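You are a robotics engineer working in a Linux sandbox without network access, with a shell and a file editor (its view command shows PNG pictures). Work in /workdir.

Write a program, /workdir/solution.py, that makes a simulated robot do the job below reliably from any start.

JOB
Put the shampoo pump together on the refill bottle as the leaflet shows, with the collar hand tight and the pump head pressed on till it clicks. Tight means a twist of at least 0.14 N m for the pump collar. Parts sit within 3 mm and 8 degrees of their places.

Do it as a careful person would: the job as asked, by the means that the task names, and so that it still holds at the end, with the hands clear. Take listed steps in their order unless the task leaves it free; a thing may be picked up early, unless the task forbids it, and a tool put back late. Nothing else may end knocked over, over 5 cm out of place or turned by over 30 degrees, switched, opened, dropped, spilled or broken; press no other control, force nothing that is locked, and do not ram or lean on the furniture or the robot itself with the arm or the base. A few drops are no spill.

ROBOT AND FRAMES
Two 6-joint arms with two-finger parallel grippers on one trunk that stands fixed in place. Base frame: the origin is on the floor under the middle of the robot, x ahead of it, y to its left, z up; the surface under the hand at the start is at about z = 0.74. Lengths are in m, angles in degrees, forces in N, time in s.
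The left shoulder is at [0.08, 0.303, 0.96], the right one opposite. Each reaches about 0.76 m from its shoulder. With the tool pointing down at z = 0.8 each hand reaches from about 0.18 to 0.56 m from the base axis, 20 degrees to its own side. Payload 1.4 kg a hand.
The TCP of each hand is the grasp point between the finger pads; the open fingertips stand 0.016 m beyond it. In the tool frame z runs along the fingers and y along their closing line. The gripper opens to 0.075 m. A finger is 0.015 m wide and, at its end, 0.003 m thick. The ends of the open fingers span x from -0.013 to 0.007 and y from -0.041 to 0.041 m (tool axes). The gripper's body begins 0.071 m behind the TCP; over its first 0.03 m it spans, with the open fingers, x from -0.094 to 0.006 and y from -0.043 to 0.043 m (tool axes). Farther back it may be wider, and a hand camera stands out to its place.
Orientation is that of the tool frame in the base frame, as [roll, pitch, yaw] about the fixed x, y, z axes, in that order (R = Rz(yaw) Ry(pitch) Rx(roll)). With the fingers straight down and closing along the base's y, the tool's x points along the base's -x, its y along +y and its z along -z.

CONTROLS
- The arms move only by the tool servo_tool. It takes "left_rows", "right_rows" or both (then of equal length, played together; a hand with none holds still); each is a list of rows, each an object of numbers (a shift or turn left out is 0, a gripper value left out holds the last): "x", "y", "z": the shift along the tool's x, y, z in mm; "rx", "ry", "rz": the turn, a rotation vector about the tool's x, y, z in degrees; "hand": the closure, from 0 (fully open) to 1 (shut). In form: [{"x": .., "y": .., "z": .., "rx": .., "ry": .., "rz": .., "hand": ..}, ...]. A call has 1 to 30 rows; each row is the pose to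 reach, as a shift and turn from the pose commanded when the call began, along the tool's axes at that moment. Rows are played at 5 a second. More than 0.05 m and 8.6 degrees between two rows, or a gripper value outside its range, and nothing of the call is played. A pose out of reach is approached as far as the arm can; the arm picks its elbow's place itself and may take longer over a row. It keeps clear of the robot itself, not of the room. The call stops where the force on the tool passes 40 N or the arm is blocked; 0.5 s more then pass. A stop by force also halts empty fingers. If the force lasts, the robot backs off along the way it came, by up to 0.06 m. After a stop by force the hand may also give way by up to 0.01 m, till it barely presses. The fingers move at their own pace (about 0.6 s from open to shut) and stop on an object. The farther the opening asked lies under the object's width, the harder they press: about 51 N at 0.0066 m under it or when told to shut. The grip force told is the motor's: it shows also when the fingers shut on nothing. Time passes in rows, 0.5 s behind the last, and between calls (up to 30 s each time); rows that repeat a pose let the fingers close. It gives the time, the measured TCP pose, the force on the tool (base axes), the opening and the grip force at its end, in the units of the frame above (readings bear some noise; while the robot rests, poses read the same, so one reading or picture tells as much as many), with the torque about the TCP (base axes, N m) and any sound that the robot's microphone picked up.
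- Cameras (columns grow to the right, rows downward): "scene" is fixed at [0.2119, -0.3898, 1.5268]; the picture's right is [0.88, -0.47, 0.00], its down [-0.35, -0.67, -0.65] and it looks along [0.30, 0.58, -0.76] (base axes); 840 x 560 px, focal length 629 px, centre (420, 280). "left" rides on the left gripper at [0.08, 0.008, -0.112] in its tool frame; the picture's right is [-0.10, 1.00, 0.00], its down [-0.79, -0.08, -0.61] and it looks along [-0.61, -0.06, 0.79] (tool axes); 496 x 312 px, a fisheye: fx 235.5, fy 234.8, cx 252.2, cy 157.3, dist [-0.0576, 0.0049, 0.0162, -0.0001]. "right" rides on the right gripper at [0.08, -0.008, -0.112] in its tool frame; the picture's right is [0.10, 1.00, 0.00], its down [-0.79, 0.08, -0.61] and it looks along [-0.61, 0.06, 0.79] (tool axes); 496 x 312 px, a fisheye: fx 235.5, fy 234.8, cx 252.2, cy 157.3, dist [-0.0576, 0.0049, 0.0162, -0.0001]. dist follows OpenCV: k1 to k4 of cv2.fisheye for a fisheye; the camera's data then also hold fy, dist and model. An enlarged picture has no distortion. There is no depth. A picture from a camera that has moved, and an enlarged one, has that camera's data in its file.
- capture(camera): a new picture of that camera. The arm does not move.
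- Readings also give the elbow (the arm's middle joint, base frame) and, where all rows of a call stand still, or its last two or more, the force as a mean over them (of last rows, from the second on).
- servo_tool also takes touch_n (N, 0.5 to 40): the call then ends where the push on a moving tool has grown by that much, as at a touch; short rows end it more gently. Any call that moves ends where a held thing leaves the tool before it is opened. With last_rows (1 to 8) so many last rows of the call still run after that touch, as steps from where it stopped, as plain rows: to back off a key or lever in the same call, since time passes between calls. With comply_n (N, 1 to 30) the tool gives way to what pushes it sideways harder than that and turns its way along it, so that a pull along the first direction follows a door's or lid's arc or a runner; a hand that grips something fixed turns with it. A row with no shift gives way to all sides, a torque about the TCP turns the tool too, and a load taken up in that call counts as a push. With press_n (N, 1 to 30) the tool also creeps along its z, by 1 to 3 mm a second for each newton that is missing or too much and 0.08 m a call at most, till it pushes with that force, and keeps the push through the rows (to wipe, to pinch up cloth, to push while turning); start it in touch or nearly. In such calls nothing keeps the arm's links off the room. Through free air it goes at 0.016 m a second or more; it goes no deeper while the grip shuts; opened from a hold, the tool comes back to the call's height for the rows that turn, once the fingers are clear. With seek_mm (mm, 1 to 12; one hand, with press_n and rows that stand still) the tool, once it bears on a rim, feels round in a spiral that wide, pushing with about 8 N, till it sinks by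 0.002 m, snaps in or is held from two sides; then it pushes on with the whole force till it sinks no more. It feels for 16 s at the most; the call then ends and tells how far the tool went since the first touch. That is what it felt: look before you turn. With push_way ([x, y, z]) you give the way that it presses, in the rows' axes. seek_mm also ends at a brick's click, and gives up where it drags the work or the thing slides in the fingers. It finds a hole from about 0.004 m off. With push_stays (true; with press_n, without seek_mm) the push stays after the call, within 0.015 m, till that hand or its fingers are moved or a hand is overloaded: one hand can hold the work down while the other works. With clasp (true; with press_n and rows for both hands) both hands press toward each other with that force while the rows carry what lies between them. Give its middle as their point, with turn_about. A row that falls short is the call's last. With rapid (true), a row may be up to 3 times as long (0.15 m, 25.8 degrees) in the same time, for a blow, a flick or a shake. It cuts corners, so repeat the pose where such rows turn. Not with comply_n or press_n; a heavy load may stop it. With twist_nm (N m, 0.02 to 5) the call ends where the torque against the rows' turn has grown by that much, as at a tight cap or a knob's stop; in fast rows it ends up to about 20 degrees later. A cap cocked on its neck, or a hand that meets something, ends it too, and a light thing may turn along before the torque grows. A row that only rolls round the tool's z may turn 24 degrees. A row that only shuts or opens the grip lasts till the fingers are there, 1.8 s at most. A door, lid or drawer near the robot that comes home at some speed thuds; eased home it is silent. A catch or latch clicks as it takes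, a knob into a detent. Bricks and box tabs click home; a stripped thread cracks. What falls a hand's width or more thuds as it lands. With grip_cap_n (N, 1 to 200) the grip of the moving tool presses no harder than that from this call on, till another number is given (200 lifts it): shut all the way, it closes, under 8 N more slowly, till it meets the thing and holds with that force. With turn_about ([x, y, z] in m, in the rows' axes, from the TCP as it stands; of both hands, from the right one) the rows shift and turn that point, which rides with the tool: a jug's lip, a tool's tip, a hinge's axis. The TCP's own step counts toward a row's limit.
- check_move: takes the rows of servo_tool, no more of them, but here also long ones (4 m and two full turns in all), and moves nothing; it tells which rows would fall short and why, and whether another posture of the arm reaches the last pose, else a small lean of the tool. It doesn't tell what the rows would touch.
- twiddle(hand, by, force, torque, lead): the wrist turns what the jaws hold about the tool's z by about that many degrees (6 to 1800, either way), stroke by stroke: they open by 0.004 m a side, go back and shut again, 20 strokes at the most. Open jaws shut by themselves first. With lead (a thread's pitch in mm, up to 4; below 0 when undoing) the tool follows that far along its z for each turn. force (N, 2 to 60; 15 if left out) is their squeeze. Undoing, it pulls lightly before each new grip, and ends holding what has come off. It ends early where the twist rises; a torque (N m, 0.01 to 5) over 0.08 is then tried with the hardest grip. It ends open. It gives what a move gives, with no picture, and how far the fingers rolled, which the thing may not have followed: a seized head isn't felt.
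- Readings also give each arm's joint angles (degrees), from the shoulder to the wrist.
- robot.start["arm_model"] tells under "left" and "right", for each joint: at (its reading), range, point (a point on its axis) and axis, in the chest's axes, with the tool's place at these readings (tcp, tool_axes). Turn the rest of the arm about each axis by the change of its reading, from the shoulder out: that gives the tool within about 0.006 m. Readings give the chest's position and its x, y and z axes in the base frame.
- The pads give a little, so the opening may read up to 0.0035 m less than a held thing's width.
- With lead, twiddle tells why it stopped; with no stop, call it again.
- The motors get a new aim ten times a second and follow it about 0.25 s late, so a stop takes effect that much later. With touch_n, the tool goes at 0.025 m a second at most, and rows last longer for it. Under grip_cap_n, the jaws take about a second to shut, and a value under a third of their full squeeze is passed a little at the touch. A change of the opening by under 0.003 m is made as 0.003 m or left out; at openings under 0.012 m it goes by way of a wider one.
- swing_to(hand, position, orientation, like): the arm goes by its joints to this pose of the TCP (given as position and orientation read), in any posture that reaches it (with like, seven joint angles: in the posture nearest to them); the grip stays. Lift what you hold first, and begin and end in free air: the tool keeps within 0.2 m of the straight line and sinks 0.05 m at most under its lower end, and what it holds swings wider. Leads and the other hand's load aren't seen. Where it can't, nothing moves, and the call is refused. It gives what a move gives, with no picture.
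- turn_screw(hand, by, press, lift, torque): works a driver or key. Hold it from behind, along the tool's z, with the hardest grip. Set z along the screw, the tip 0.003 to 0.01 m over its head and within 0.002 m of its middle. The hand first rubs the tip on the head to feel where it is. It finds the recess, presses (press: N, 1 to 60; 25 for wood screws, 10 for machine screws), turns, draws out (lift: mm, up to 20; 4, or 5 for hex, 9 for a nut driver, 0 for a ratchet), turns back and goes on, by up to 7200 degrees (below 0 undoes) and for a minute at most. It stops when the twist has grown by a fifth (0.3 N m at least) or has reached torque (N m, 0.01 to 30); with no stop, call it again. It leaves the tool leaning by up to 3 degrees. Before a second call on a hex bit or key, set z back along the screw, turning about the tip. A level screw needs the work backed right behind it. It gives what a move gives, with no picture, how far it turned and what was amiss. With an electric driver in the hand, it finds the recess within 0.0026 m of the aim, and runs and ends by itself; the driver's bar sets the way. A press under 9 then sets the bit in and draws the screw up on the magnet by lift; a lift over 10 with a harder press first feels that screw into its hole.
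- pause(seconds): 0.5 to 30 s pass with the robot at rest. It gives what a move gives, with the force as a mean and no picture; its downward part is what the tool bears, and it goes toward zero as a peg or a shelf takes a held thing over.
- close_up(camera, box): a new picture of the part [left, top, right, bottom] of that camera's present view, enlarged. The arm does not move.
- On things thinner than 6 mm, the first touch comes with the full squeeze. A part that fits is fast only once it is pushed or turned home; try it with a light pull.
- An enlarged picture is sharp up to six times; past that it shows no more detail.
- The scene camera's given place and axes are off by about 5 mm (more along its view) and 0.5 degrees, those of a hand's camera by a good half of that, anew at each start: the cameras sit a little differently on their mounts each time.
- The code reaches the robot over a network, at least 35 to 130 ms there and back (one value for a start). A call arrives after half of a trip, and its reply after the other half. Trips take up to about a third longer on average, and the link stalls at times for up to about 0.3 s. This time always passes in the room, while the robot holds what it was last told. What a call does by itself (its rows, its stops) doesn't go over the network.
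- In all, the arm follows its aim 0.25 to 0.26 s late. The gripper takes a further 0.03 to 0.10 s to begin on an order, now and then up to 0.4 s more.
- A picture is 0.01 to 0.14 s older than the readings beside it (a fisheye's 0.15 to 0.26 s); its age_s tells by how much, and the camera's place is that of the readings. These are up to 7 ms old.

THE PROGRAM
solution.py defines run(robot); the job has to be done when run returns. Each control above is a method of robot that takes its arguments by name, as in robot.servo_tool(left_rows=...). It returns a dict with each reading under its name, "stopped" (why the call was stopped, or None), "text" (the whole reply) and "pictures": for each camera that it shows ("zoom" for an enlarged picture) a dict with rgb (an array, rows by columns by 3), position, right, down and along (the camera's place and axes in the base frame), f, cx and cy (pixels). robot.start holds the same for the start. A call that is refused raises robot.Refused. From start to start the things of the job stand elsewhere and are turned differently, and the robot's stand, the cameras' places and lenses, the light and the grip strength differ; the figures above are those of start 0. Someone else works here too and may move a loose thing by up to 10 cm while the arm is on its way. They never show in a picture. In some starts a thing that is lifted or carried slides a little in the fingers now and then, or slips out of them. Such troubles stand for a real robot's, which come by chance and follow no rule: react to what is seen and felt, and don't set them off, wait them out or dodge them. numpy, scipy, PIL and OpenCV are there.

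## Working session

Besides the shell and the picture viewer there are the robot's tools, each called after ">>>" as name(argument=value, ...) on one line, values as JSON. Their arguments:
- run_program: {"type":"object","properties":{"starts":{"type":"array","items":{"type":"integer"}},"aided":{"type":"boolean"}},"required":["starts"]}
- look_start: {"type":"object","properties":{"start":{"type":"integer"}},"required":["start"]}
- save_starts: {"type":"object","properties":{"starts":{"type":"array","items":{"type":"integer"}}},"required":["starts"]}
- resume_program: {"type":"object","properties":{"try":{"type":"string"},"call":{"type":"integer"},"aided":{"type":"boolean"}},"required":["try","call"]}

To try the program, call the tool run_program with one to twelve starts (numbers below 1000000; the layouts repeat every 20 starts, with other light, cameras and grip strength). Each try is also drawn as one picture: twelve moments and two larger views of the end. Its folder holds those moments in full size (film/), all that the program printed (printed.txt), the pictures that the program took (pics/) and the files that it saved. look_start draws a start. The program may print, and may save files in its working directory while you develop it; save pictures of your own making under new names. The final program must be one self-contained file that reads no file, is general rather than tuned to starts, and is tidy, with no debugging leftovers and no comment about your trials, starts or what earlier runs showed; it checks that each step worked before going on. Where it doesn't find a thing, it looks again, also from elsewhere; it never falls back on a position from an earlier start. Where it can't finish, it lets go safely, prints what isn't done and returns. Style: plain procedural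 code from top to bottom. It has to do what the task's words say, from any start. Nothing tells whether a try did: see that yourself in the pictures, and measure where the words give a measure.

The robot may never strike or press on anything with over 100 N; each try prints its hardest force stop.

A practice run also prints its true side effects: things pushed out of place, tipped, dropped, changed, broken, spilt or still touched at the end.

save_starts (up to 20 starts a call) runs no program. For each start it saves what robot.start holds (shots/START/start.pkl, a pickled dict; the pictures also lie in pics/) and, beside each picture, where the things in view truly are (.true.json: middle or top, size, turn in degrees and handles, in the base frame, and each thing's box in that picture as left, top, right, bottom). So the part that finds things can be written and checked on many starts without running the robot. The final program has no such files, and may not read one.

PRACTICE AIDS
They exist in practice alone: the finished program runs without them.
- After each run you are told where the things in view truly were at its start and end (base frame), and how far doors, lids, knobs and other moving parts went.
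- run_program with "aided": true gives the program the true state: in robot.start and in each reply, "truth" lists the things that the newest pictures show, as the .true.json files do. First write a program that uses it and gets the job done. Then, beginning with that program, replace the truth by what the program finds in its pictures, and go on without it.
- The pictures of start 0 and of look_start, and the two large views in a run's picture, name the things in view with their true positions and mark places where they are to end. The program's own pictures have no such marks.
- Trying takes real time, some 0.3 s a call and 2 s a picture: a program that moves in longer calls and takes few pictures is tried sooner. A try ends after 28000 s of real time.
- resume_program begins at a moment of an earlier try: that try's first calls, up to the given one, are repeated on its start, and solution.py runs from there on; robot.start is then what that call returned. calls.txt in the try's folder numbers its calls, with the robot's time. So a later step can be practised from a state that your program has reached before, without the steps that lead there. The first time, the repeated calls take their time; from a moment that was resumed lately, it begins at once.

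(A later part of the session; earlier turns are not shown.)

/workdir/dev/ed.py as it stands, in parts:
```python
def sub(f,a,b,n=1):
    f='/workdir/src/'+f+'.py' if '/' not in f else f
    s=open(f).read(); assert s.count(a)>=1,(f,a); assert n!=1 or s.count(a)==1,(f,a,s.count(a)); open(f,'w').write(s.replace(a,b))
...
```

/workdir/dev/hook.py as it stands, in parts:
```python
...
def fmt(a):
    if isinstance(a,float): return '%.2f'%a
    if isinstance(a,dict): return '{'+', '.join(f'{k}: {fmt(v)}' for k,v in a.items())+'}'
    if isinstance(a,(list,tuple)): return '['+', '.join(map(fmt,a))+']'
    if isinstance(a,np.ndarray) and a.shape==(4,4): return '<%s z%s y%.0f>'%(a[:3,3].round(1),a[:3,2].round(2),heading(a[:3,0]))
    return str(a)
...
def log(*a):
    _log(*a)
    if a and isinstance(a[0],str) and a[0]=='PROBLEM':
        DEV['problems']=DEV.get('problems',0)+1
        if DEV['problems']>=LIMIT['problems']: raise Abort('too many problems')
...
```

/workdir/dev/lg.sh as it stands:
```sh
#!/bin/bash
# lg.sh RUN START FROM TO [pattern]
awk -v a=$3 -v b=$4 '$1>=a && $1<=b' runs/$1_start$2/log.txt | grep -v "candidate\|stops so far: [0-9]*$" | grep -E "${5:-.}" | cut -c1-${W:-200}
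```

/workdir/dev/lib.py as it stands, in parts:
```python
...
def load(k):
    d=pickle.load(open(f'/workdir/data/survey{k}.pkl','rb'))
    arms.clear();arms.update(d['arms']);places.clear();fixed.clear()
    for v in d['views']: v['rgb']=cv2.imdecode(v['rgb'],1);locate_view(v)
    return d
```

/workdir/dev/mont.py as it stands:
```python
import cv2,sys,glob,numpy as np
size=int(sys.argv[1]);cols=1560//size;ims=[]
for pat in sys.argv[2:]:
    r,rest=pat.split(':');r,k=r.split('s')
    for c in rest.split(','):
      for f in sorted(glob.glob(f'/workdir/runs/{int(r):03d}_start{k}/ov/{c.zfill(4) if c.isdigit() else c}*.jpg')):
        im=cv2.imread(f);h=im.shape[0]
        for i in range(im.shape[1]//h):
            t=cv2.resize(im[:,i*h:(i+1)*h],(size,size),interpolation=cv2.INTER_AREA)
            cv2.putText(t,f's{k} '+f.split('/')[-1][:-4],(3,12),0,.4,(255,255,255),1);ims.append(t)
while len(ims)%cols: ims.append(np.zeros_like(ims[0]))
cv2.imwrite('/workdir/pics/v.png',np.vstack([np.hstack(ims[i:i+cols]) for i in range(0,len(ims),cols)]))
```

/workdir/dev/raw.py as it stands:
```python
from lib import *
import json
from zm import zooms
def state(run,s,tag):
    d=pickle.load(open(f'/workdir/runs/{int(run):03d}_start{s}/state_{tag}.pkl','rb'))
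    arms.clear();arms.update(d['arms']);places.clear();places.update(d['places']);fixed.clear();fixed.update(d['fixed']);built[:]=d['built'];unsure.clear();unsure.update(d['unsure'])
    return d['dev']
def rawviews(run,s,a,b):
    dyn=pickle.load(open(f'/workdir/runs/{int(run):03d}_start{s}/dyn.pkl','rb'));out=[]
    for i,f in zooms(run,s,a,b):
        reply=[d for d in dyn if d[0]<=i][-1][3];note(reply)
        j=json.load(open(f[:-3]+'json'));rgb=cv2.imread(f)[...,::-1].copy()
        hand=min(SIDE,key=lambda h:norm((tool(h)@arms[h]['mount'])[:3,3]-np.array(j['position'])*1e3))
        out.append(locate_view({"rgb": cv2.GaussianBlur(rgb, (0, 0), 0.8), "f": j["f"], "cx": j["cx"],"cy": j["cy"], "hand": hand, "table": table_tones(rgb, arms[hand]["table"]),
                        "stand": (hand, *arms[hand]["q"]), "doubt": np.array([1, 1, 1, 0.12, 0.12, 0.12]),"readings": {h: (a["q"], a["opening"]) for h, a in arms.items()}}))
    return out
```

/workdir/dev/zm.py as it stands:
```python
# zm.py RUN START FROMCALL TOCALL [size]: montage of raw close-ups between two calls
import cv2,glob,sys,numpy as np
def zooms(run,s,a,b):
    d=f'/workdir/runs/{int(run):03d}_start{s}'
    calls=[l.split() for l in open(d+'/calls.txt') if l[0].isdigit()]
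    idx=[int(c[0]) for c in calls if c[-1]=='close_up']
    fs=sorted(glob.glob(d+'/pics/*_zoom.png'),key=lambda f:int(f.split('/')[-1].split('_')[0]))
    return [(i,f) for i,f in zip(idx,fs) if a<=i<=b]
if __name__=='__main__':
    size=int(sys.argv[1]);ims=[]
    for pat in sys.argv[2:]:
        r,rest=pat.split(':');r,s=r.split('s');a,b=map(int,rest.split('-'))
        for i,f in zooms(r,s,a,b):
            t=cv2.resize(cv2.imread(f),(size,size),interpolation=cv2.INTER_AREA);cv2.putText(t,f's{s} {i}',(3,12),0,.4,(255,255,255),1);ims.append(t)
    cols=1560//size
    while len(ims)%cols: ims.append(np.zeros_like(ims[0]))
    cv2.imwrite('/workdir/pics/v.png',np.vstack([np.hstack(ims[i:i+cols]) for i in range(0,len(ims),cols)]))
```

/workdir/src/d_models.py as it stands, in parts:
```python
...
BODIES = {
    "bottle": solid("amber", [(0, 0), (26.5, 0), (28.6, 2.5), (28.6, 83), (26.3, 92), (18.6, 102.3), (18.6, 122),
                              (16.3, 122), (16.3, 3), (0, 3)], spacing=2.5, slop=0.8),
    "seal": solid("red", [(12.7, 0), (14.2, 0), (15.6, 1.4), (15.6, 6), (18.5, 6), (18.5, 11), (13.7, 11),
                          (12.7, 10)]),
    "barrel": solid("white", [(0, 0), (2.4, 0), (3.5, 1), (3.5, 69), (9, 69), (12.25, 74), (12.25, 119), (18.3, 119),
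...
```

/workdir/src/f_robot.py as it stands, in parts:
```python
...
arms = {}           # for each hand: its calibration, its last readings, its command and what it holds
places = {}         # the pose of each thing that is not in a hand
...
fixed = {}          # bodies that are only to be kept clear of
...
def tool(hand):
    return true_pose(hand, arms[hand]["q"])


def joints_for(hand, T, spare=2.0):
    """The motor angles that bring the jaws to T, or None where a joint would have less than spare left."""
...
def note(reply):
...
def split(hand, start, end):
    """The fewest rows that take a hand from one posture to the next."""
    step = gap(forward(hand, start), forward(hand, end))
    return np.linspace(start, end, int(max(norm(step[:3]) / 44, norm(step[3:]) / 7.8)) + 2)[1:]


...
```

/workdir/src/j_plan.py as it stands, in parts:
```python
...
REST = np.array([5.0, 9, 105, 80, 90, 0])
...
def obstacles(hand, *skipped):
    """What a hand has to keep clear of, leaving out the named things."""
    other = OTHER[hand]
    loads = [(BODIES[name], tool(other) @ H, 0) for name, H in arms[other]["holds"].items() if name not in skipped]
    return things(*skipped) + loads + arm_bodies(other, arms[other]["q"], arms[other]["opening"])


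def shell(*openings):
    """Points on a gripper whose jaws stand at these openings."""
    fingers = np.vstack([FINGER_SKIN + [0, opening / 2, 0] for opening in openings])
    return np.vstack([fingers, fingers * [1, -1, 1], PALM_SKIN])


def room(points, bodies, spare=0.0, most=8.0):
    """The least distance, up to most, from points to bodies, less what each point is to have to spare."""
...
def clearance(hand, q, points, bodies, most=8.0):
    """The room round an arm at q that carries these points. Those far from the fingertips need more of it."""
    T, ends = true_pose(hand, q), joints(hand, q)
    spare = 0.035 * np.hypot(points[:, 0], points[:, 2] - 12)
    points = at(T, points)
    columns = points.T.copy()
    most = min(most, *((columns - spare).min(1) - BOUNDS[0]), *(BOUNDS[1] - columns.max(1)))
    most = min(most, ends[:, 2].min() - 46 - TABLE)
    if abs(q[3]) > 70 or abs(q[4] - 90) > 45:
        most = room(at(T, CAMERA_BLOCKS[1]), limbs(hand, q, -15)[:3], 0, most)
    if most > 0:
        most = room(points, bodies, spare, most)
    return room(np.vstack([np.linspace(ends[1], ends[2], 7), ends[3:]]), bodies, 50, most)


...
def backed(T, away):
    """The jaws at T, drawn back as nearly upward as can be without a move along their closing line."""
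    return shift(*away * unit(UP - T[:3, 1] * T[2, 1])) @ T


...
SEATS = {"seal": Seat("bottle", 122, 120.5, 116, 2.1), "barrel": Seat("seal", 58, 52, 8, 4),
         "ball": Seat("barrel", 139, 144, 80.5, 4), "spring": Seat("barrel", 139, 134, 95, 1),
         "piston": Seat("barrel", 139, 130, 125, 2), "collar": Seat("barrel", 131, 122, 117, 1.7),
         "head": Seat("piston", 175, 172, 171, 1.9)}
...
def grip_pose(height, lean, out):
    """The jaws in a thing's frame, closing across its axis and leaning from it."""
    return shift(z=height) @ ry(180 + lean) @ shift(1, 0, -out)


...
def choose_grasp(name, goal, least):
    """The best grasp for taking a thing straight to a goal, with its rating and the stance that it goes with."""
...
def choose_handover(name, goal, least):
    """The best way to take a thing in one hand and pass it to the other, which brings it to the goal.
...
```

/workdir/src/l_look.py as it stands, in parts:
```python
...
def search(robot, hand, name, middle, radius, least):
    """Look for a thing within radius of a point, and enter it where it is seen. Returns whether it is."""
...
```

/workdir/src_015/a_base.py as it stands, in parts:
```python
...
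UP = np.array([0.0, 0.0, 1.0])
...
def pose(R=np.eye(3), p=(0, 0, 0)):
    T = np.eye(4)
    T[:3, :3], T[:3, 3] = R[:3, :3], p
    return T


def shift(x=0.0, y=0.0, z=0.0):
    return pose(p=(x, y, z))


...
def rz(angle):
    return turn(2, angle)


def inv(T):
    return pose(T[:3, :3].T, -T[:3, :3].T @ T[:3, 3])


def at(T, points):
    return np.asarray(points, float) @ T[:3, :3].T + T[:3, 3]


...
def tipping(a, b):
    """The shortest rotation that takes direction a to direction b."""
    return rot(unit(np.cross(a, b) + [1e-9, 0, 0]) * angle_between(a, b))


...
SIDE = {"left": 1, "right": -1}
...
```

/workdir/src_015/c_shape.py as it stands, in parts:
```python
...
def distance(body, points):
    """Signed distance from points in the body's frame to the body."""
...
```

View /workdir/pics/v.png

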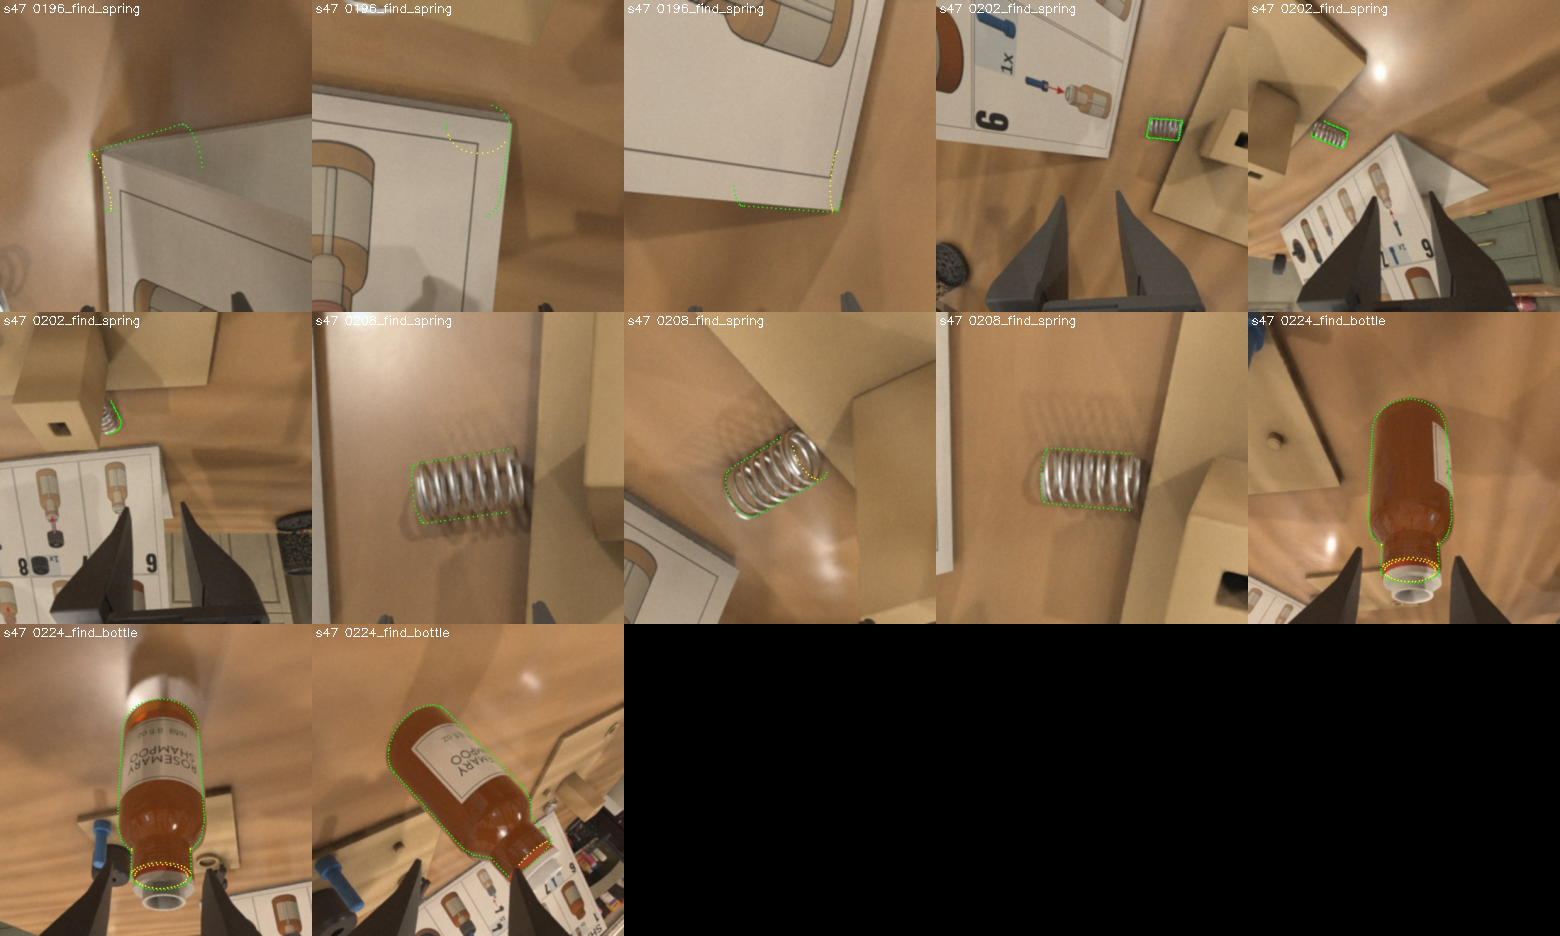

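```bash
cd /workdir/dev; cat ../src/d_models.py; cat > w5.py <<'E'
from raw import *
dev=state(16,47,'put_on_the_ball')
dyn=pickle.load(open(f'/workdir/runs/016_start47/dyn.pkl','rb'))
places['spring']=pose(tipping(UP,np.array([.98,.21,0])),(590.7,319.8,748))
print({n:T[:3,3].round() for n,T in places.items()},fixed['leaflet'][1])
for d in dyn:
    if d[0] in (211,212,213,228,229,246,279):
        note(d[3]);T=tool('left');print(d[0],fmt(T),'x',T[:3,0],d[3]['left_force'],arms['left']['q'],d[2]['left']-arms['left']['q'])
        for n,B in [*[(n,(BODIES[n],U,0)) for n,U in places.items()],*fixed.items()]:
            r=room(at(T,shell(arms['left']['opening'])),[B],0,30)
            if r<30:
                P=at(T,shell(arms['left']['opening']));k=distance(B[0],at(inv(B[1]),P)).argmin()
                print('    ',n,round(r,1),shell(arms['left']['opening'])[k],P[k])
E
python3 w5.py; ls ../runs/016_start47/film
```

```text
# ---------------------------------------------------------------- the things and the grippers

def sphere(radius, height):
    return [(radius * np.sin(a * RAD) * (a < 180), height - radius * np.cos(a * RAD)) for a in range(0, 181, 20)]


# Each body stands on z = 0 the way up that it is built in. The nozzle, and the bottle's label turned by 90, face x.
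VALVE_BOARD = [box((-85, -75, 0), (85, 75, 8)), box((-15.5, 25, 7), (15.5, 56, 80))]
PLUNGER_BOARD = [box((-80, -75, 0), (80, 75, 8))]
BODIES = {
    "bottle": solid("amber", [(0, 0), (26.5, 0), (28.6, 2.5), (28.6, 83), (26.3, 92), (18.6, 102.3), (18.6, 122),
                              (16.3, 122), (16.3, 3), (0, 3)], spacing=2.5, slop=0.8),
    "seal": solid("red", [(12.7, 0), (14.2, 0), (15.6, 1.4), (15.6, 6), (18.5, 6), (18.5, 11), (13.7, 11),
                          (12.7, 10)]),
    "barrel": solid("white", [(0, 0), (2.4, 0), (3.5, 1), (3.5, 69), (9, 69), (12.25, 74), (12.25, 119), (18.3, 119),
                              (18.3, 123), (13, 123), (13, 131), (11, 131), (9.9, 129.8), (9.9, 75), (0, 75)]),
    "ball": solid("black", sphere(6.5, 6.5)),
    "spring": solid("white", [(0, 0), (8.9, 0), (8.9, 29.8), (0, 29.8)], wiry=True),
    "piston": solid("blue", [(0, 0), (7.8, 0), (9, 1.2), (9, 11), (8, 11.7), (5.9, 11.7), (5.9, 48.5), (4.5, 50),
                             (0, 50)]),
    "collar": solid("black", [(20, 0), (22.9, 0), (22.9, 30.5), (22, 33.3), (21, 35.5), (6.6, 35.5), (6.6, 32.3),
                              (20, 32.3)]),
    "head": solid("black", [(6.2, 0), (10.4, 0), (10.4, 12.4), (14, 12.4), (14, 21.8), (12, 24), (0, 24), (0, 12),
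                            (6.2, 12)], [box((12, -4, 14), (46, 4, 21)), box((39.5, -2.2, 8), (44, 2.2, 15))]),
    "valve board": solid("pine", blocks=VALVE_BOARD + [stud(6, 7, 16, 56, 32), stud(11.5, 7, 12, -51, -39)], spacing=8),
    "plunger board": solid("pine", blocks=PLUNGER_BOARD + [stud(6, 7, 16, -22, -42), stud(15, 7, 16, -43, 40)],
                           spacing=8),
}
for thing in BODIES.values():
    thing["skin"] = skin(np.vstack(thing["pieces"]), 7)
# What a camera makes out of a lying thing. Of the mirror-bright ball, that is the patch where it reflects the room.
LOOKS = {**BODIES, "spring": dict(BODIES["spring"], slop=0.7), "ball": solid("grey", sphere(4.6, 8.9), spacing=1),
         "valve board": solid("pine", blocks=VALVE_BOARD, spacing=5),
         "plunger board": solid("pine", blocks=PLUNGER_BOARD, spacing=5)}
POST = solid("pine", blocks=VALVE_BOARD[1:], spacing=8)
PARTS = ["seal", "barrel", "ball", "spring", "piston", "collar", "head"]
BOARDS = ["valve board", "plunger board"]
LABEL = 71.0  # how far the label reaches round the bottle to either side of its middle
DECK = solid("black", blocks=[box((-80, -415, TABLE), (162, 415, 893))], spacing=100)  # what the arms stand on
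WALL = solid("white", blocks=[box((-200, 565, TABLE), (1000, 700, 1600))], spacing=300)  # seen from between the boards

OPEN = 75.0
# A finger's cross-sections in the tool frame: z, x from and to, thickness.
SECTIONS = [(15.5, -4.2, 4.4, 0.8), (14, -5.4, 6.1, 2.5), (-0.5, -18.3, 6.1, 5.1), (-12.5, -31, 6, 7.4),
            (-32.5, -51, 9.5, 13), (-48, -80, 13, 22), (-53, -94, 15, 27), (-64, -94, 15, 27)]


def finger_blocks(side):
    cuts = [[(x, side * y, z) for x in (low, high) for y in (0, thick)] for z, low, high, thick in SECTIONS]
    return [np.array(sum(cuts[a:b], []), float) for a, b in ((0, 3), (2, 4), (3, 5), (4, 6), (5, 8))]


CUBE = np.array([15.5, 23, 15.5])
PALM_BLOCKS = [box((-94, -45, -88), (8, 45, -62)), stud(31, -170, -86, -44, 0), box((-96, -25, -122), (-70, 25, -86))]
CAMERA_BLOCKS = [box((-20, -14, -130), (78, 14, -114)), at(shift(87, 0, -121.5) @ ry(-37.5), box(-CUBE, CUBE))]
PALM = solid("black", blocks=PALM_BLOCKS, spacing=20)
CAMERA = solid("black", blocks=CAMERA_BLOCKS, spacing=20)
FINGERS = {side: solid("black", blocks=finger_blocks(side), spacing=6) for side in (-1, 1)}
FINGERTIPS = {side: solid("black", blocks=finger_blocks(side)[:2], spacing=0.6) for side in (-1, 1)}
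for fingertip in FINGERTIPS.values():
    fingertip["edges"] = fingertip["edges"][fingertip["edges"][:, 0, 2] > -5]
PALM_SKIN = np.vstack([skin(block, 14) for block in PALM_BLOCKS + CAMERA_BLOCKS])
FINGER_SKIN = np.vstack([skin(block, spacing) for block, spacing in zip(finger_blocks(1), (3, 5, 7, 10, 12))])
TIPS = shift(z=12)
{'valve board': array([516., 317., 740.]), 'plunger board': array([526., -41., 740.]), 'collar': array([ 514., -109.,  748.]), 'piston': array([457., -90., 748.]), 'head': array([607.,   3., 748.]), 'spring': array([591., 320., 748.]), 'bottle': array([382.,  -0., 742.]), 'seal': array([382.,  -0., 858.]), 'barrel': array([382.,  -0., 750.]), 'ball': array([382.,  -0., 823.])} [[  0.85  -0.15   0.5  680.99]
 [  0.13   0.99   0.08 149.94]
 [ -0.51   0.     0.86 740.  ]
 [  0.     0.     0.     1.  ]]
211 <[591.7 325.5 805.9] z[ 0.65  0.07 -0.76]> x [-0.73 -0.21 -0.65] [0.4, -0.5, 1.2] [-2.69 42.14 94.94  2.16 91.85 11.04] [-0.19  0.9   0.61 -0.41  0.21  0.2 ]
     valve board -1.2 [  7.56  11.9  -21.39] [569.83 333.99 816.2 ]
212 <[602.3 323.6 795. ] z[ 0.68  0.08 -0.72]> x [-0.7  -0.21 -0.68] [0.9, -0.1, 3.6] [-2.34 44.38 95.47 -3.35 92.18 11.12] [0.25 1.92 0.89 1.06 0.12 0.4 ]
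     valve board -3.2 [ 10.2  11.9 -35.6] [568.41 330.41 812.79]
     spring 22.9 [ 6.1 11.9 14. ] [605.24 335.01 779.63]
213 <[611.9 324.6 780.6] z[ 0.71  0.08 -0.7 ]> x [-0.67 -0.21 -0.71] [1.1, 0.4, 0.3] [-2.39 47.28 95.59 -8.74 92.22 11.08] [ 0.55  2.57  1.04  2.66 -0.6   0.64]
     valve board -6.2 [ 15.   11.9 -64. ] [553.73 328.08 813.33]
     spring 10.8 [ 6.1 11.9 14. ] [615.38 336.02 765.39]
228 <[601.1 324.1 793.2] z[ 0.68  0.08 -0.73]> x [-0.7  -0.21 -0.68] [-0.5, -0.5, 4.3] [-2.37 44.47 95.65 -3.41 92.29 11.21] [0.28 1.83 0.71 1.12 0.02 0.31]
     valve board -4.2 [ 10.2  11.9 -35.6] [567.26 330.8  811.13]
     spring 21.6 [ 6.1 11.9 14. ] [603.95 335.51 777.84]
229 <[608.4 323.2 777.9] z[ 0.7   0.08 -0.71]> x [-0.68 -0.21 -0.7 ] [-1.9, 0.9, 7.2] [-2.22 47.28 95.8  -8.1  92.37 11.15] [ 0.38  2.57  0.83  2.02 -0.75  0.57]
     valve board -7.4 [ 15.   11.9 -64. ] [550.75 326.68 811.43]
     spring 8.4 [ 6.1 11.9 14. ] [611.7  334.61 762.59]
246 <[604.1 323.  776.9] z[ 0.69  0.08 -0.72]> x [-0.69 -0.21 -0.69] [-3.4, 0.9, 8.7] [-2.23 47.   95.8  -6.62 92.39 11.44] [0.39 2.85 0.83 0.54 0.07 0.28]
     valve board -6.3 [ 15.    12.9  -56.67] [552.   327.91 806.24]
     spring 8.5 [ 6.1 12.9 14. ] [606.85 335.32 761.41]
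279 <[605.6 322.9 777.2] z[ 0.69  0.08 -0.72]> x [-0.69 -0.2  -0.69] [-3.5, 0.9, 8.7] [-2.06 47.12 95.72 -7.03 92.73 10.89] [ 0.22  2.73  0.9   0.95 -0.27  0.02]
     valve board -7.5 [ 15.   12.2 -64. ] [548.42 326.5  811.64]
     spring 8.4 [ 6.1 12.2 14. ] [608.64 334.69 761.94]
00_0s.png
01_21s.png
02_39s.png
03_90s.png
04_120s.png
05_143s.png
06_198s.png
07_242s.png
08_310s.png
09_391s.png
10_458s.png
11_544s.png
```

```bash
cd /workdir; cp -r src src_016; cat dev/ed.py; PYTHONPATH=dev python3 - <<'E'
from ed import *
sub('j_plan','''    if most > 0:
        most = room(points, bodies, spare, most)
''','''    most = room(points, bodies, spare, most)
''')
E
cd dev; cat > w6.py <<'E'
from raw import *
dev=state(16,47,'put_on_the_ball')
for h in SIDE: arms[h]['q']=REST.copy()
places['spring']=pose(tipping(UP,np.array([.98,.21,0])),(590.7,319.8,748.9))
goal=places["bottle"] @ shift(z=SEATS['spring'].height)
for least in (.5,-3.5):
    t=time.time();print(least,fmt(choose_grasp('spring',goal,least)),time.time()-t);print(fmt(choose_handover('spring',goal,least)),time.time()-t)
T=places['spring'];bodies=obstacles('left','spring')
for h in (7,15,23,26):
  for lean in range(-180,180,5):
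    best=None
    for az in range(0,360,5):
        P=T@rz(az)@grip_pose(h,lean,10)
        if P[2,2]>-.25: continue
        qs=[joints_for('left',backed(P,a),0) for a in (0,12,28,50)]
        if qs[0] is None: continue
        c=[round(float(clearance('left',q,shell(25,18),bodies)),1) if q is not None else None for q in qs]
        if best is None or c[0]>best[0][0]: best=(c,az,P[:3,2],qs[0].round())
    if best and best[0][0]>-5: print(h,lean,*best)
E
python3 w6.py
```

```text
def sub(f,a,b,n=1):
    f='/workdir/src/'+f+'.py' if '/' not in f else f
    s=open(f).read(); assert s.count(a)>=1,(f,a); assert n!=1 or s.count(a)==1,(f,a,s.count(a)); open(f,'w').write(s.replace(a,b))
def between(f,a,b,new):
    f='/workdir/src/'+f+'.py' if '/' not in f else f
    s=open(f).read(); i=s.index(a); j=s.index(b,i) if b else len(s); open(f,'w').write(s[:i]+new+s[j:])
0.5 [-99 None None] 0.6834924221038818
[-99 None None None] 5.43873929977417
-3.5 [-99 None None] 0.6249935626983643
[-99 None None None] 8.798357725143433
7 -125 [-4.8, -1.2, 5.6, 8.0] 65 [ 0.42  0.76 -0.49] [ 14.  71.  64.  20. 147.  -5.]
7 -120 [-4.6, -0.8, 5.9, None] 65 [ 0.34  0.78 -0.52] [ 14.  77.  49.  38. 147.   3.]
7 -115 [-3.9, 0.9, None, None] 60 [ 0.27  0.75 -0.61] [ 12.  83.  31.  55. 142.   9.]
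7 -110 [-4.7, -3.6, 2.9, 8.0] 315 [ 0.5  -0.7  -0.51] [-19.  70.  66.  18.  34.  19.]
7 -105 [-4.2, -3.4, 3.2, 8.0] 315 [ 0.42 -0.74 -0.52] [-19.  76.  51.  35.  33.  12.]
7 -100 [-3.4, -2.5, 2.9, 7.7] 340 [ 0.28 -0.48 -0.83] [-12.  77.  35.  56.  58.   7.]
15 -125 [-4.8, 1.9, 8.0, 8.0] 65 [ 0.42  0.76 -0.49] [ 14.  72.  61.  22. 147.  -5.]
15 -120 [-4.2, 3.8, 8.0, 8.0] 60 [ 0.35  0.73 -0.58] [ 12.  76.  49.  37. 142.   3.]
15 -115 [-4.6, -0.9, 4.1, 8.0] 315 [ 0.57 -0.66 -0.49] [-19.  67.  74.   5.  36.  25.]
15 -110 [-4.3, -0.4, 4.4, 8.0] 315 [ 0.5  -0.7  -0.51] [-19.  72.  62.  20.  34.  19.]
15 -105 [-2.9, -0.0, 5.0, 8.0] 340 [ 0.36 -0.45 -0.82] [-12.  71.  49.  43.  58.  10.]
15 -100 [-0.8, None, None, None] 340 [ 0.28 -0.48 -0.83] [-12.  84.  22.  63.  58.   7.]
23 -125 [-4.8, 2.5, 8.0, 8.0] 65 [ 0.42  0.76 -0.49] [ 13.  74.  57.  23. 146.  -6.]
23 -120 [-4.6, 2.7, None, None] 65 [ 0.34  0.78 -0.52] [ 13.  83.  37.  43. 147.   1.]
23 -115 [-2.8, 0.8, None, None] 50 [ 0.3   0.63 -0.72] [ 10.  81.  32.  52. 132.   8.]
23 -110 [-1.3, None, None, None] 35 [ 0.26  0.43 -0.87] [  5.  81.  27.  59. 116.  11.]
23 -105 [2.2, None, None, None] 15 [ 0.24  0.1  -0.96] [-1. 81. 23. 62. 95. 10.]
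26 -125 [-4.8, 2.5, 8.0, 8.0] 65 [ 0.42  0.76 -0.49] [ 13.  75.  55.  24. 146.  -6.]
26 -120 [-3.7, -0.7, 8.0, 8.0] 55 [ 0.37  0.68 -0.63] [ 11.  76.  46.  38. 137.   3.]
26 -115 [-2.7, 1.1, 8.0, None] 45 [ 0.31  0.57 -0.76] [  8.  78.  37.  49. 127.   8.]
26 -110 [0.5, 2.2, 5.5, 8.0] 0 [ 0.38 -0.12 -0.92] [-6. 66. 53. 39. 80. 11.]
26 -105 [4.5, 7.0, None, None] 10 [ 0.26  0.02 -0.97] [-3. 80. 25. 60. 90. 10.]
```

```bash
cd /workdir; W=150 dev/lg.sh 016 43 127 200 | grep -v "compare\|creep\|TRUTH bottle"; echo; W=150 dev/lg.sh 016 51 249 330 | grep -v "compare\|creep\|TRUTH bottle"; echo;  W=150 dev/lg.sh 016 57 191 275 | grep -v "compare\|creep\|TRUTH bottle"
```

```text
127 157s inspect seal 0.85 <[  1.1  -0.3 115.2] z[ 0.01 -0.01  1.  ] y0>
127 157s inspect seal 0.85 <[  1.1  -0.3 115.1] z[ 0.01 -0.01  1.  ] y45>
127 157s    TRUTH seal [372.   9. 862.] tilt 0 yaw 44.00 z [116. 127.] age 0 err [-0.04 -3.16  3.04] tilt 0.85 
127 157s CHECKPOINT put_on_the_seal
129 167s grasp barrel -99 None
129 167s handover -99 None None
129 167s grasp barrel -1.67 [left, <[ 6.1  3.5 87. ] z[-0.87 -0.5   0.  ] y-150>, 24.50, 40.50]
132 180s refit barrel 0.86 [ 1.18 -0.39  0.32  0.33  0.79  0.31]
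134 182s refit barrel 0.23 [-9.66  1.1  -3.46 -1.91 -0.75 -4.05]
134 182s PROBLEM the barrel is not where it was
144 201s found bottle <[378.3   3.5 742.7] z[0.01 0.01 1.  ] y114> 0.81
150 216s found barrel <[540.1 440.7 750.6] z[ 0.91 -0.42  0.05] y-115> 0.95
150 216s    TRUTH barrel [587. 420. 755.] tilt 87 yaw 66.00 z [-6. 36.] age 0 err [ 0.4  -0.42 -1.48] tilt 87.40 
151 223s grasp barrel -99 None
151 223s handover 24.80 [left, <[-0.  -7.3 75.6] z[0.   0.87 0.5 ] y90>, 24.50, 40.50] [<[ 320.1   83.2 1058.3] z[ 0.03 -0.96 -0.28] y-151>, [right, <
154 233s refit barrel 0.28 [-1.39 -0.63 -0.31  0.01 -0.09 -0.21]
154 233s PROBLEM the barrel is not where it was
163 249s found bottle <[378.7   3.3 742.6] z[0.01 0.01 1.  ] y113> 0.82
169 266s found barrel <[539.7 440.8 749.5] z[ 0.91 -0.42  0.04] y-116> 0.95
169 266s    TRUTH barrel [587. 420. 755.] tilt 87 yaw 66.00 z [-6. 36.] age 0 err [-0.14 -0.42 -2.58] tilt 87.45 
170 273s grasp barrel -99 None
170 273s handover 23.75 [left, <[-0.  -7.3 75.6] z[0.   0.87 0.5 ] y90>, 24.50, 40.50] [<[ 320.1   83.2 1058.3] z[ 0.03 -0.96 -0.28] y-151>, [right, <
173 283s refit barrel 0.97 [-5.88  2.71  0.18  1.02  2.22  0.05]
175 286s refit barrel 0.78 [ 4.87 -1.92 -6.36 -2.54 -6.02  1.43]
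176 288s at grasp [ 5.92 -0.56 -3.89  0.54 -0.96 -0.63]
177 290s gripped 22.50 22.10
180 299s refit barrel 0.80 [ 1.17  7.   -5.51 -4.73 -1.21 -1.94]
183 306s refit barrel 0.70 [-1.98 -0.64  0.3   0.57 -0.41  0.46]
185 308s refit barrel 0.71 [ 1.03  0.37  0.39 -0.02  0.11 -0.06]
186 310s at grasp [-0.79  0.18  1.07  0.26 -0.37  0.11]
187 313s gripped 23.00 21.10
193 335s watch True 32 [ 69.68   4.45 117.08  37.18 139.73  65.29] -0.90
195 335s   miss [2.79 2.75] over 2.75 tilt 1.22

249 380s inspect piston 0.98 <[  0.5   0.6 125. ] z[-0.  0.  1.] y-0>
249 380s inspect piston 0.98 <[  0.5   0.6 125. ] z[0. 0. 1.] y-165>
249 380s    TRUTH piston [382.  -3. 890.] tilt 0 yaw -82.00 z [125. 175.] age 0 err [-1.72  1.27  0.19] tilt 0.22 
249 380s CHECKPOINT put_on_the_piston
251 390s grasp collar 17.99 [right, <[ 2.9  1.7 28.2] z[-0.3  -0.17 -0.94] y30>, 45.80, 61.80]
254 395s refit collar 0.02 [-0.14 -0.01 -0.02  0.    0.01  0.  ]
254 395s PROBLEM the collar is not where it was
264 414s found bottle <[379.    0.4 740.9] z[-0.01 -0.    1.  ] y103> 0.78
271 431s found collar <[ 503.4 -124.1  749.2] z[ 0.01 -0.01  1.  ] y100> 0.72
271 431s    TRUTH collar [ 508. -130.  766.] tilt 0 yaw 99.00 z [ 8. 43.] age 0 err [-2.18  0.75  0.98] tilt 0.68 
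272 439s grasp collar 17.99 [right, <[ 1.7  2.9 28.2] z[-0.17 -0.3  -0.94] y60>, 45.80, 61.80]
275 444s refit collar 0.80 [ 2.92  1.27 -1.07 -0.36 -0.84 -0.  ]
277 446s refit collar 0.83 [-0.66 -0.21 -0.49 -0.1   0.09 -0.  ]
278 448s at grasp [ 0.86 -0.2  -0.7  -0.21  0.1  -0.2 ]
279 451s gripped 45.50 16.20
282 461s watch True 11 [ 22.29 -20.1  152.35 -11.6   56.1  -15.23] 0.81
284 461s   miss [-2.26  1.67] over 3.79 tilt 0.89
287 463s   miss [-0.76  0.6 ] over 0.30 tilt 0.15
290 467s   miss [ 1.79 -0.46] over 11.15 tilt 1.61
296 472s   miss [-0.59 -0.98] over 6.88 tilt 0.68
301 476s   miss [0.59 0.96] over 5.39 tilt 0.90
307 488s   miss [-1.81 -2.63] over 4.90 tilt 0.40
313 493s   miss [0.7  1.62] over 5.00 tilt 1.13
318 505s   miss [-0.75 -0.53] over 4.65 tilt 0.70
321 512s   lowered to <[  1.1   4.4 136.7] z[-0.01 -0.03  1.  ] y-30> off [-0.55 -0.35] [-0.70, -0.10, 0.00]
321 512s    TRUTH collar [380.  -5. 895.] tilt 2 yaw 113.00 z [136. 173.] age 0 
323 512s   miss [4.32 3.85] over 7.66 tilt 2.88
326 515s   miss [-1.85 -0.44] over 4.28 tilt 4.69
329 523s   miss [ 0.9  -0.96] over 9.67 tilt 4.23

191 274s    TRUTH ball [391.  -3. 828.] tilt 15 yaw -34.00 z [79. 96.] age 0 err [-1.07 -1.41 58.08] tilt 0.21 
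191 274s CHECKPOINT put_on_the_ball
193 286s grasp spring 15.45 [left, <[-3.8 -2.2 32.1] z[ 0.3   0.17 -0.94] y-150>, 17.80, 33.80]
196 295s refit spring 0.00 [ 0.02 -0.02  0.   -0.   -0.   -0.  ]
196 295s PROBLEM the spring is not where it was
206 317s found bottle <[379.8   0.2 740.9] z[0.01 0.01 1.  ] y70> 0.83
212 330s found spring <[384.1 226.1 745.6] z[-0.05 -1.    0.  ] y177> 0.01
218 341s found spring <[397.3 257.1 741.1] z[-0.  0.  1.] y123> 0.81
224 355s found spring <[399.9 255.4 739.3] z[ 0. -0.  1.] y171> 0.78
224 355s    TRUTH spring [409. 252. 755.] tilt 0 yaw 88.00 z [ 0. 30.] age 0 err [ 1.91 -1.92 -0.84] tilt 0.00 
225 359s grasp spring 15.45 [left, <[ 4.4 -0.  32.1] z[-0.34  0.   -0.94] y-0>, 17.80, 33.80]
228 365s refit spring 0.86 [-0.69 -0.7  -0.24 -0.   -0.   -0.  ]
230 367s refit spring 0.83 [ 0.85  0.02  0.06 -0.    0.    0.  ]
231 368s at grasp [ 0.07  0.26  0.75 -0.05 -0.05 -0.21]
232 371s gripped 17.10 21.90
235 381s watch True 10 [  3.94  30.72  99.4   48.74  17.33 -41.78] -0.98
237 381s   miss [4.12 1.23] over 15.28 tilt 1.82
240 383s   miss [0.55 3.64] over 2.19 tilt 0.73
243 385s   miss [ 0.72 -1.55] over 9.01 tilt 0.61
249 390s   miss [-0.14  0.08] over 13.64 tilt 0.85
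252 392s   miss [-0.92 -1.59] over 1.69 tilt 0.78
255 395s   miss [ 1.08 -0.73] over 10.77 tilt 0.30
261 399s   miss [1.78 0.4 ] over 13.44 tilt 0.59
264 401s   miss [1.79 0.11] over 8.05 tilt 0.08
267 403s   miss [0.44 0.32] over 7.95 tilt 0.29
270 406s   lowered to <[ -1.7  -0.4 136.2] z[0.01 0.01 1.  ] y59> off [ 1.24 -1.27] [-2.30, 2.00, 1.60]
270 406s    TRUTH spring [391.  -4. 894.] tilt 1 yaw 98.00 z [139. 169.] age 0 
273 408s   miss [-1.89  1.92] over 2.04 tilt 1.34
```

```bash
cd /workdir; python3 dev/mont.py 312 "016s43:132,134,150,154,173,175,180,183,185"; python3 - <<'E'
import pickle,glob
for f in sorted(glob.glob('/workdir/runs/016_start43/ov/*.pkl')):
    c=int(f.split('/')[-1][:4])
    if 120<c<200:
        t=pickle.load(open(f,'rb'))['truth'];print(c,t['valve board']['centre'],t['valve board']['yaw'],t['valve board']['call'],t['pump barrel']['centre'])
E
```

```text
122 [0.515, 0.37, 0.78] -90.0 122 [0.59, 0.421, 0.755]
127 [0.515, 0.37, 0.78] -90.0 127 [0.59, 0.421, 0.755]
132 [0.515, 0.37, 0.78] -90.0 132 [0.59, 0.421, 0.755]
134 [0.515, 0.37, 0.78] -90.0 134 [0.59, 0.421, 0.755]
144 [0.488, 0.374, 0.78] -92.0 144 [0.587, 0.42, 0.755]
150 [0.488, 0.374, 0.78] -92.0 150 [0.587, 0.42, 0.755]
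154 [0.488, 0.374, 0.78] -92.0 154 [0.587, 0.42, 0.755]
163 [0.488, 0.374, 0.78] -92.0 163 [0.587, 0.42, 0.755]
169 [0.488, 0.374, 0.78] -92.0 169 [0.587, 0.42, 0.755]
173 [0.488, 0.374, 0.78] -92.0 173 [0.587, 0.42, 0.755]
175 [0.488, 0.374, 0.78] -92.0 175 [0.587, 0.42, 0.755]
180 [0.488, 0.374, 0.78] -92.0 178 [0.306, 0.075, 1.065]
183 [0.488, 0.374, 0.78] -92.0 178 [0.305, 0.075, 1.065]
185 [0.488, 0.374, 0.78] -92.0 178 [0.305, 0.075, 1.065]
195 [0.488, 0.374, 0.78] -92.0 192 [0.368, 0.006, 0.948]
```

View /workdir/pics/v.png

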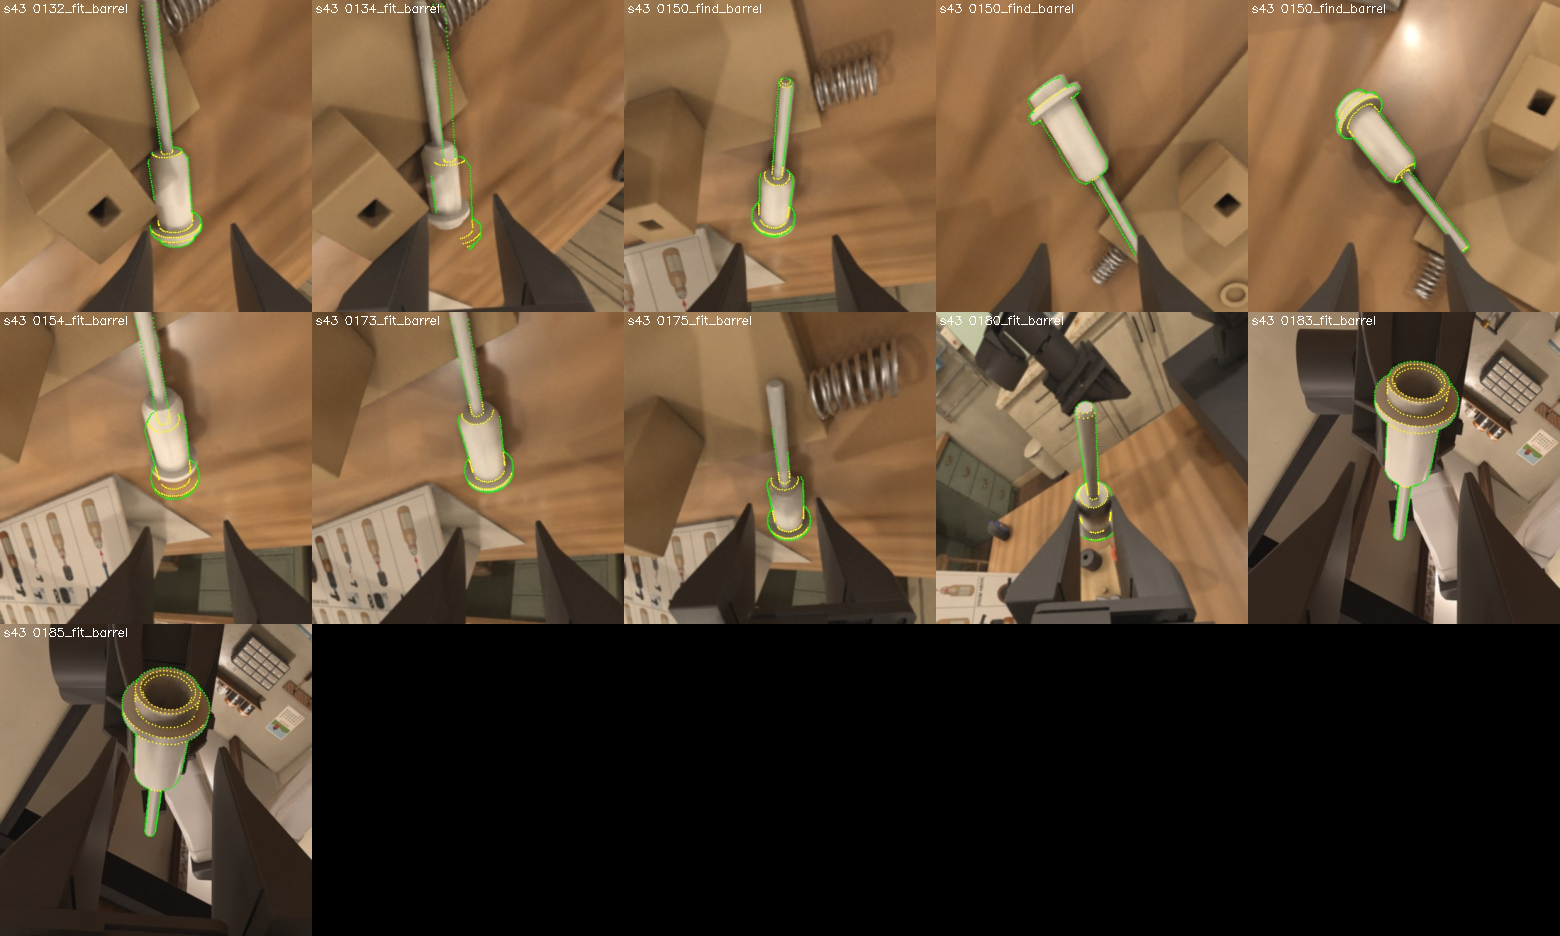

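```bash
cd /workdir; cat > dev/ins.py <<'E'
import re,sys,glob
run=sys.argv[1]
rows={}
for f in sorted(glob.glob(f'/workdir/runs/{run}_start*/log.txt')):
    s=re.search(r'start(\d+)',f)[1];name=None;seq=''
    for l in open(f):
        w=l.split()
        if len(w)<3: continue
        if w[2]=='compare' and name is None and seq=='w': name=w[3];seq=''
        if w[2]=='watch': seq='w';name=None
        if name:
            if w[2]=='miss': seq+='m'
            if w[2]=='lowered':
                z=float(re.search(r'<\[(.*?)\]',l)[1].split()[2]);off=re.search(r'off \[(.*?)\]',l)[1].split()
                seq+='[%.0f %.1f]'%(z,(float(off[0])**2+float(off[1])**2)**.5)
            if w[2] in('CHECKPOINT','PROBLEM'): rows.setdefault(name,[]).append(f'{s}: {seq} {"" if w[2][0]=="C" else " ".join(w[3:])}');name=None;seq=''
for n,r in rows.items(): print(n);print('   '+'\n   '.join(r))
E
python3 dev/ins.py 016
```

```text
seal
   41: mmm[122 3.0]mmmm[120 0.3] 
   43: mmm[117 0.7] 
   44: mmm[118 0.5] 
   47: mm[118 0.1] 
   48: mmm[118 0.4] 
   50: mm[121 0.7]m[120 1.2]mmm[120 0.6] 
   51: mmm[116 1.2] 
   52: mmm[118 0.2] 
   54: mm[120 0.6] 
   55: mm[117 0.3] 
   57: mmm[117 0.5] 
   58: mmm[116 0.7] 
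barrel
   41: mmmm[49 1.0] 
   43: mmmmmm[50 0.6] 
   44: mmm[52 0.4] 
   47: mmm[52 1.0][35 1.2] 
   48: mmm[50 1.0] the bottle is not where it was
   50: mmm[51 0.6] 
   51: mmmm[48 1.3] 
   52: mmm[50 1.6] 
   54: mmm[52 2.0][42 0.5] the bottle is not where it was
   55: mmmm[52 0.5][39 0.6] 
   57: mmm[53 1.0][40 0.9] 
   58: mmmm[53 1.6][36 0.6] 
ball
   41: mm[136 2.9] 
   43: mmm[137 2.2] 
   44: mm[138 1.3] 
   47: mm[138 1.0] 
   50: mm[138 1.0] 
   51: mm[134 1.1] 
   52: mmm[137 2.4] 
   55: mmm[138 0.5] 
   57: mmmm[138 1.2] 
   58: mmm[137 1.9] 
spring
   41: mmmmmm[130 1.1] 
   43: mmmm[135 1.0][129 1.2] 
   44: mmmm[133 1.0] 
   50: mmm[132 1.0] 
   51: mmmm[131 0.6] 
   52: mmmm[131 0.9] 
   55: mmm[134 0.4][127 1.2] 
   57: mmmmmmmmm[136 1.8]mmmmmm[135 0.3][131 0.2] 
   58: mm[138 2.0]mmm[130 0.8] 
piston
   41: mmm[132 0.6][125 1.1] 
   43: mm[130 0.8][125 0.9] 
   44: mmm[132 0.9][125 0.7] 
   50: mm[133 0.9][125 0.6] 
   51: mmm[129 1.6] 
   52: mm[132 0.4][125 1.0] 
   55: mm[132 0.7][125 1.1] 
   57: mmm[133 0.5][125 0.4] 
   58: mm[134 0.7][125 0.5] 
collar
   41: mmmm[134 0.8]mmm[126 0.4][118 0.4] 
   43: mmm[135 1.7]mmmm[123 1.5][117 0.6] 
   44: mmmmm[137 0.4]mmmmm[126 1.8][118 0.3] 
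   50: mmmm[134 0.4]mmmm[126 1.8][122 2.2]mm[125 1.7][117 0.3] 
   51: mmmmmmmm[137 0.7]mmmmmmm[126 2.5][118 0.4] 
   52: mmm[135 0.8]mmm[126 1.3][117 0.4] 
   55: mmm[132 2.3]mmm[125 0.7][121 1.5] 
   57: mmm[136 0.7]mmm[126 1.9][118 0.2] 
   58: mmmm[137 0.5]mmmm[131 2.2]mm[129 2.3]mmmmm[131 3.1]mmm[124 2.0][117 0.5] 
head
   41: mmmm[173 1.1] 
   43: mmmmm[173 0.8] 
   44: mmmmm[173 0.7] 
   50: mm[174 0.7] the head does not snap on
   51: mmmm[173 1.0] 
   55: mmmm[175 1.3]mm[174 1.5]mm[173 1.2] 
   55: mmmm 
   57: mmm[173 0.5] 
   58: mm[174 0.7] 
```

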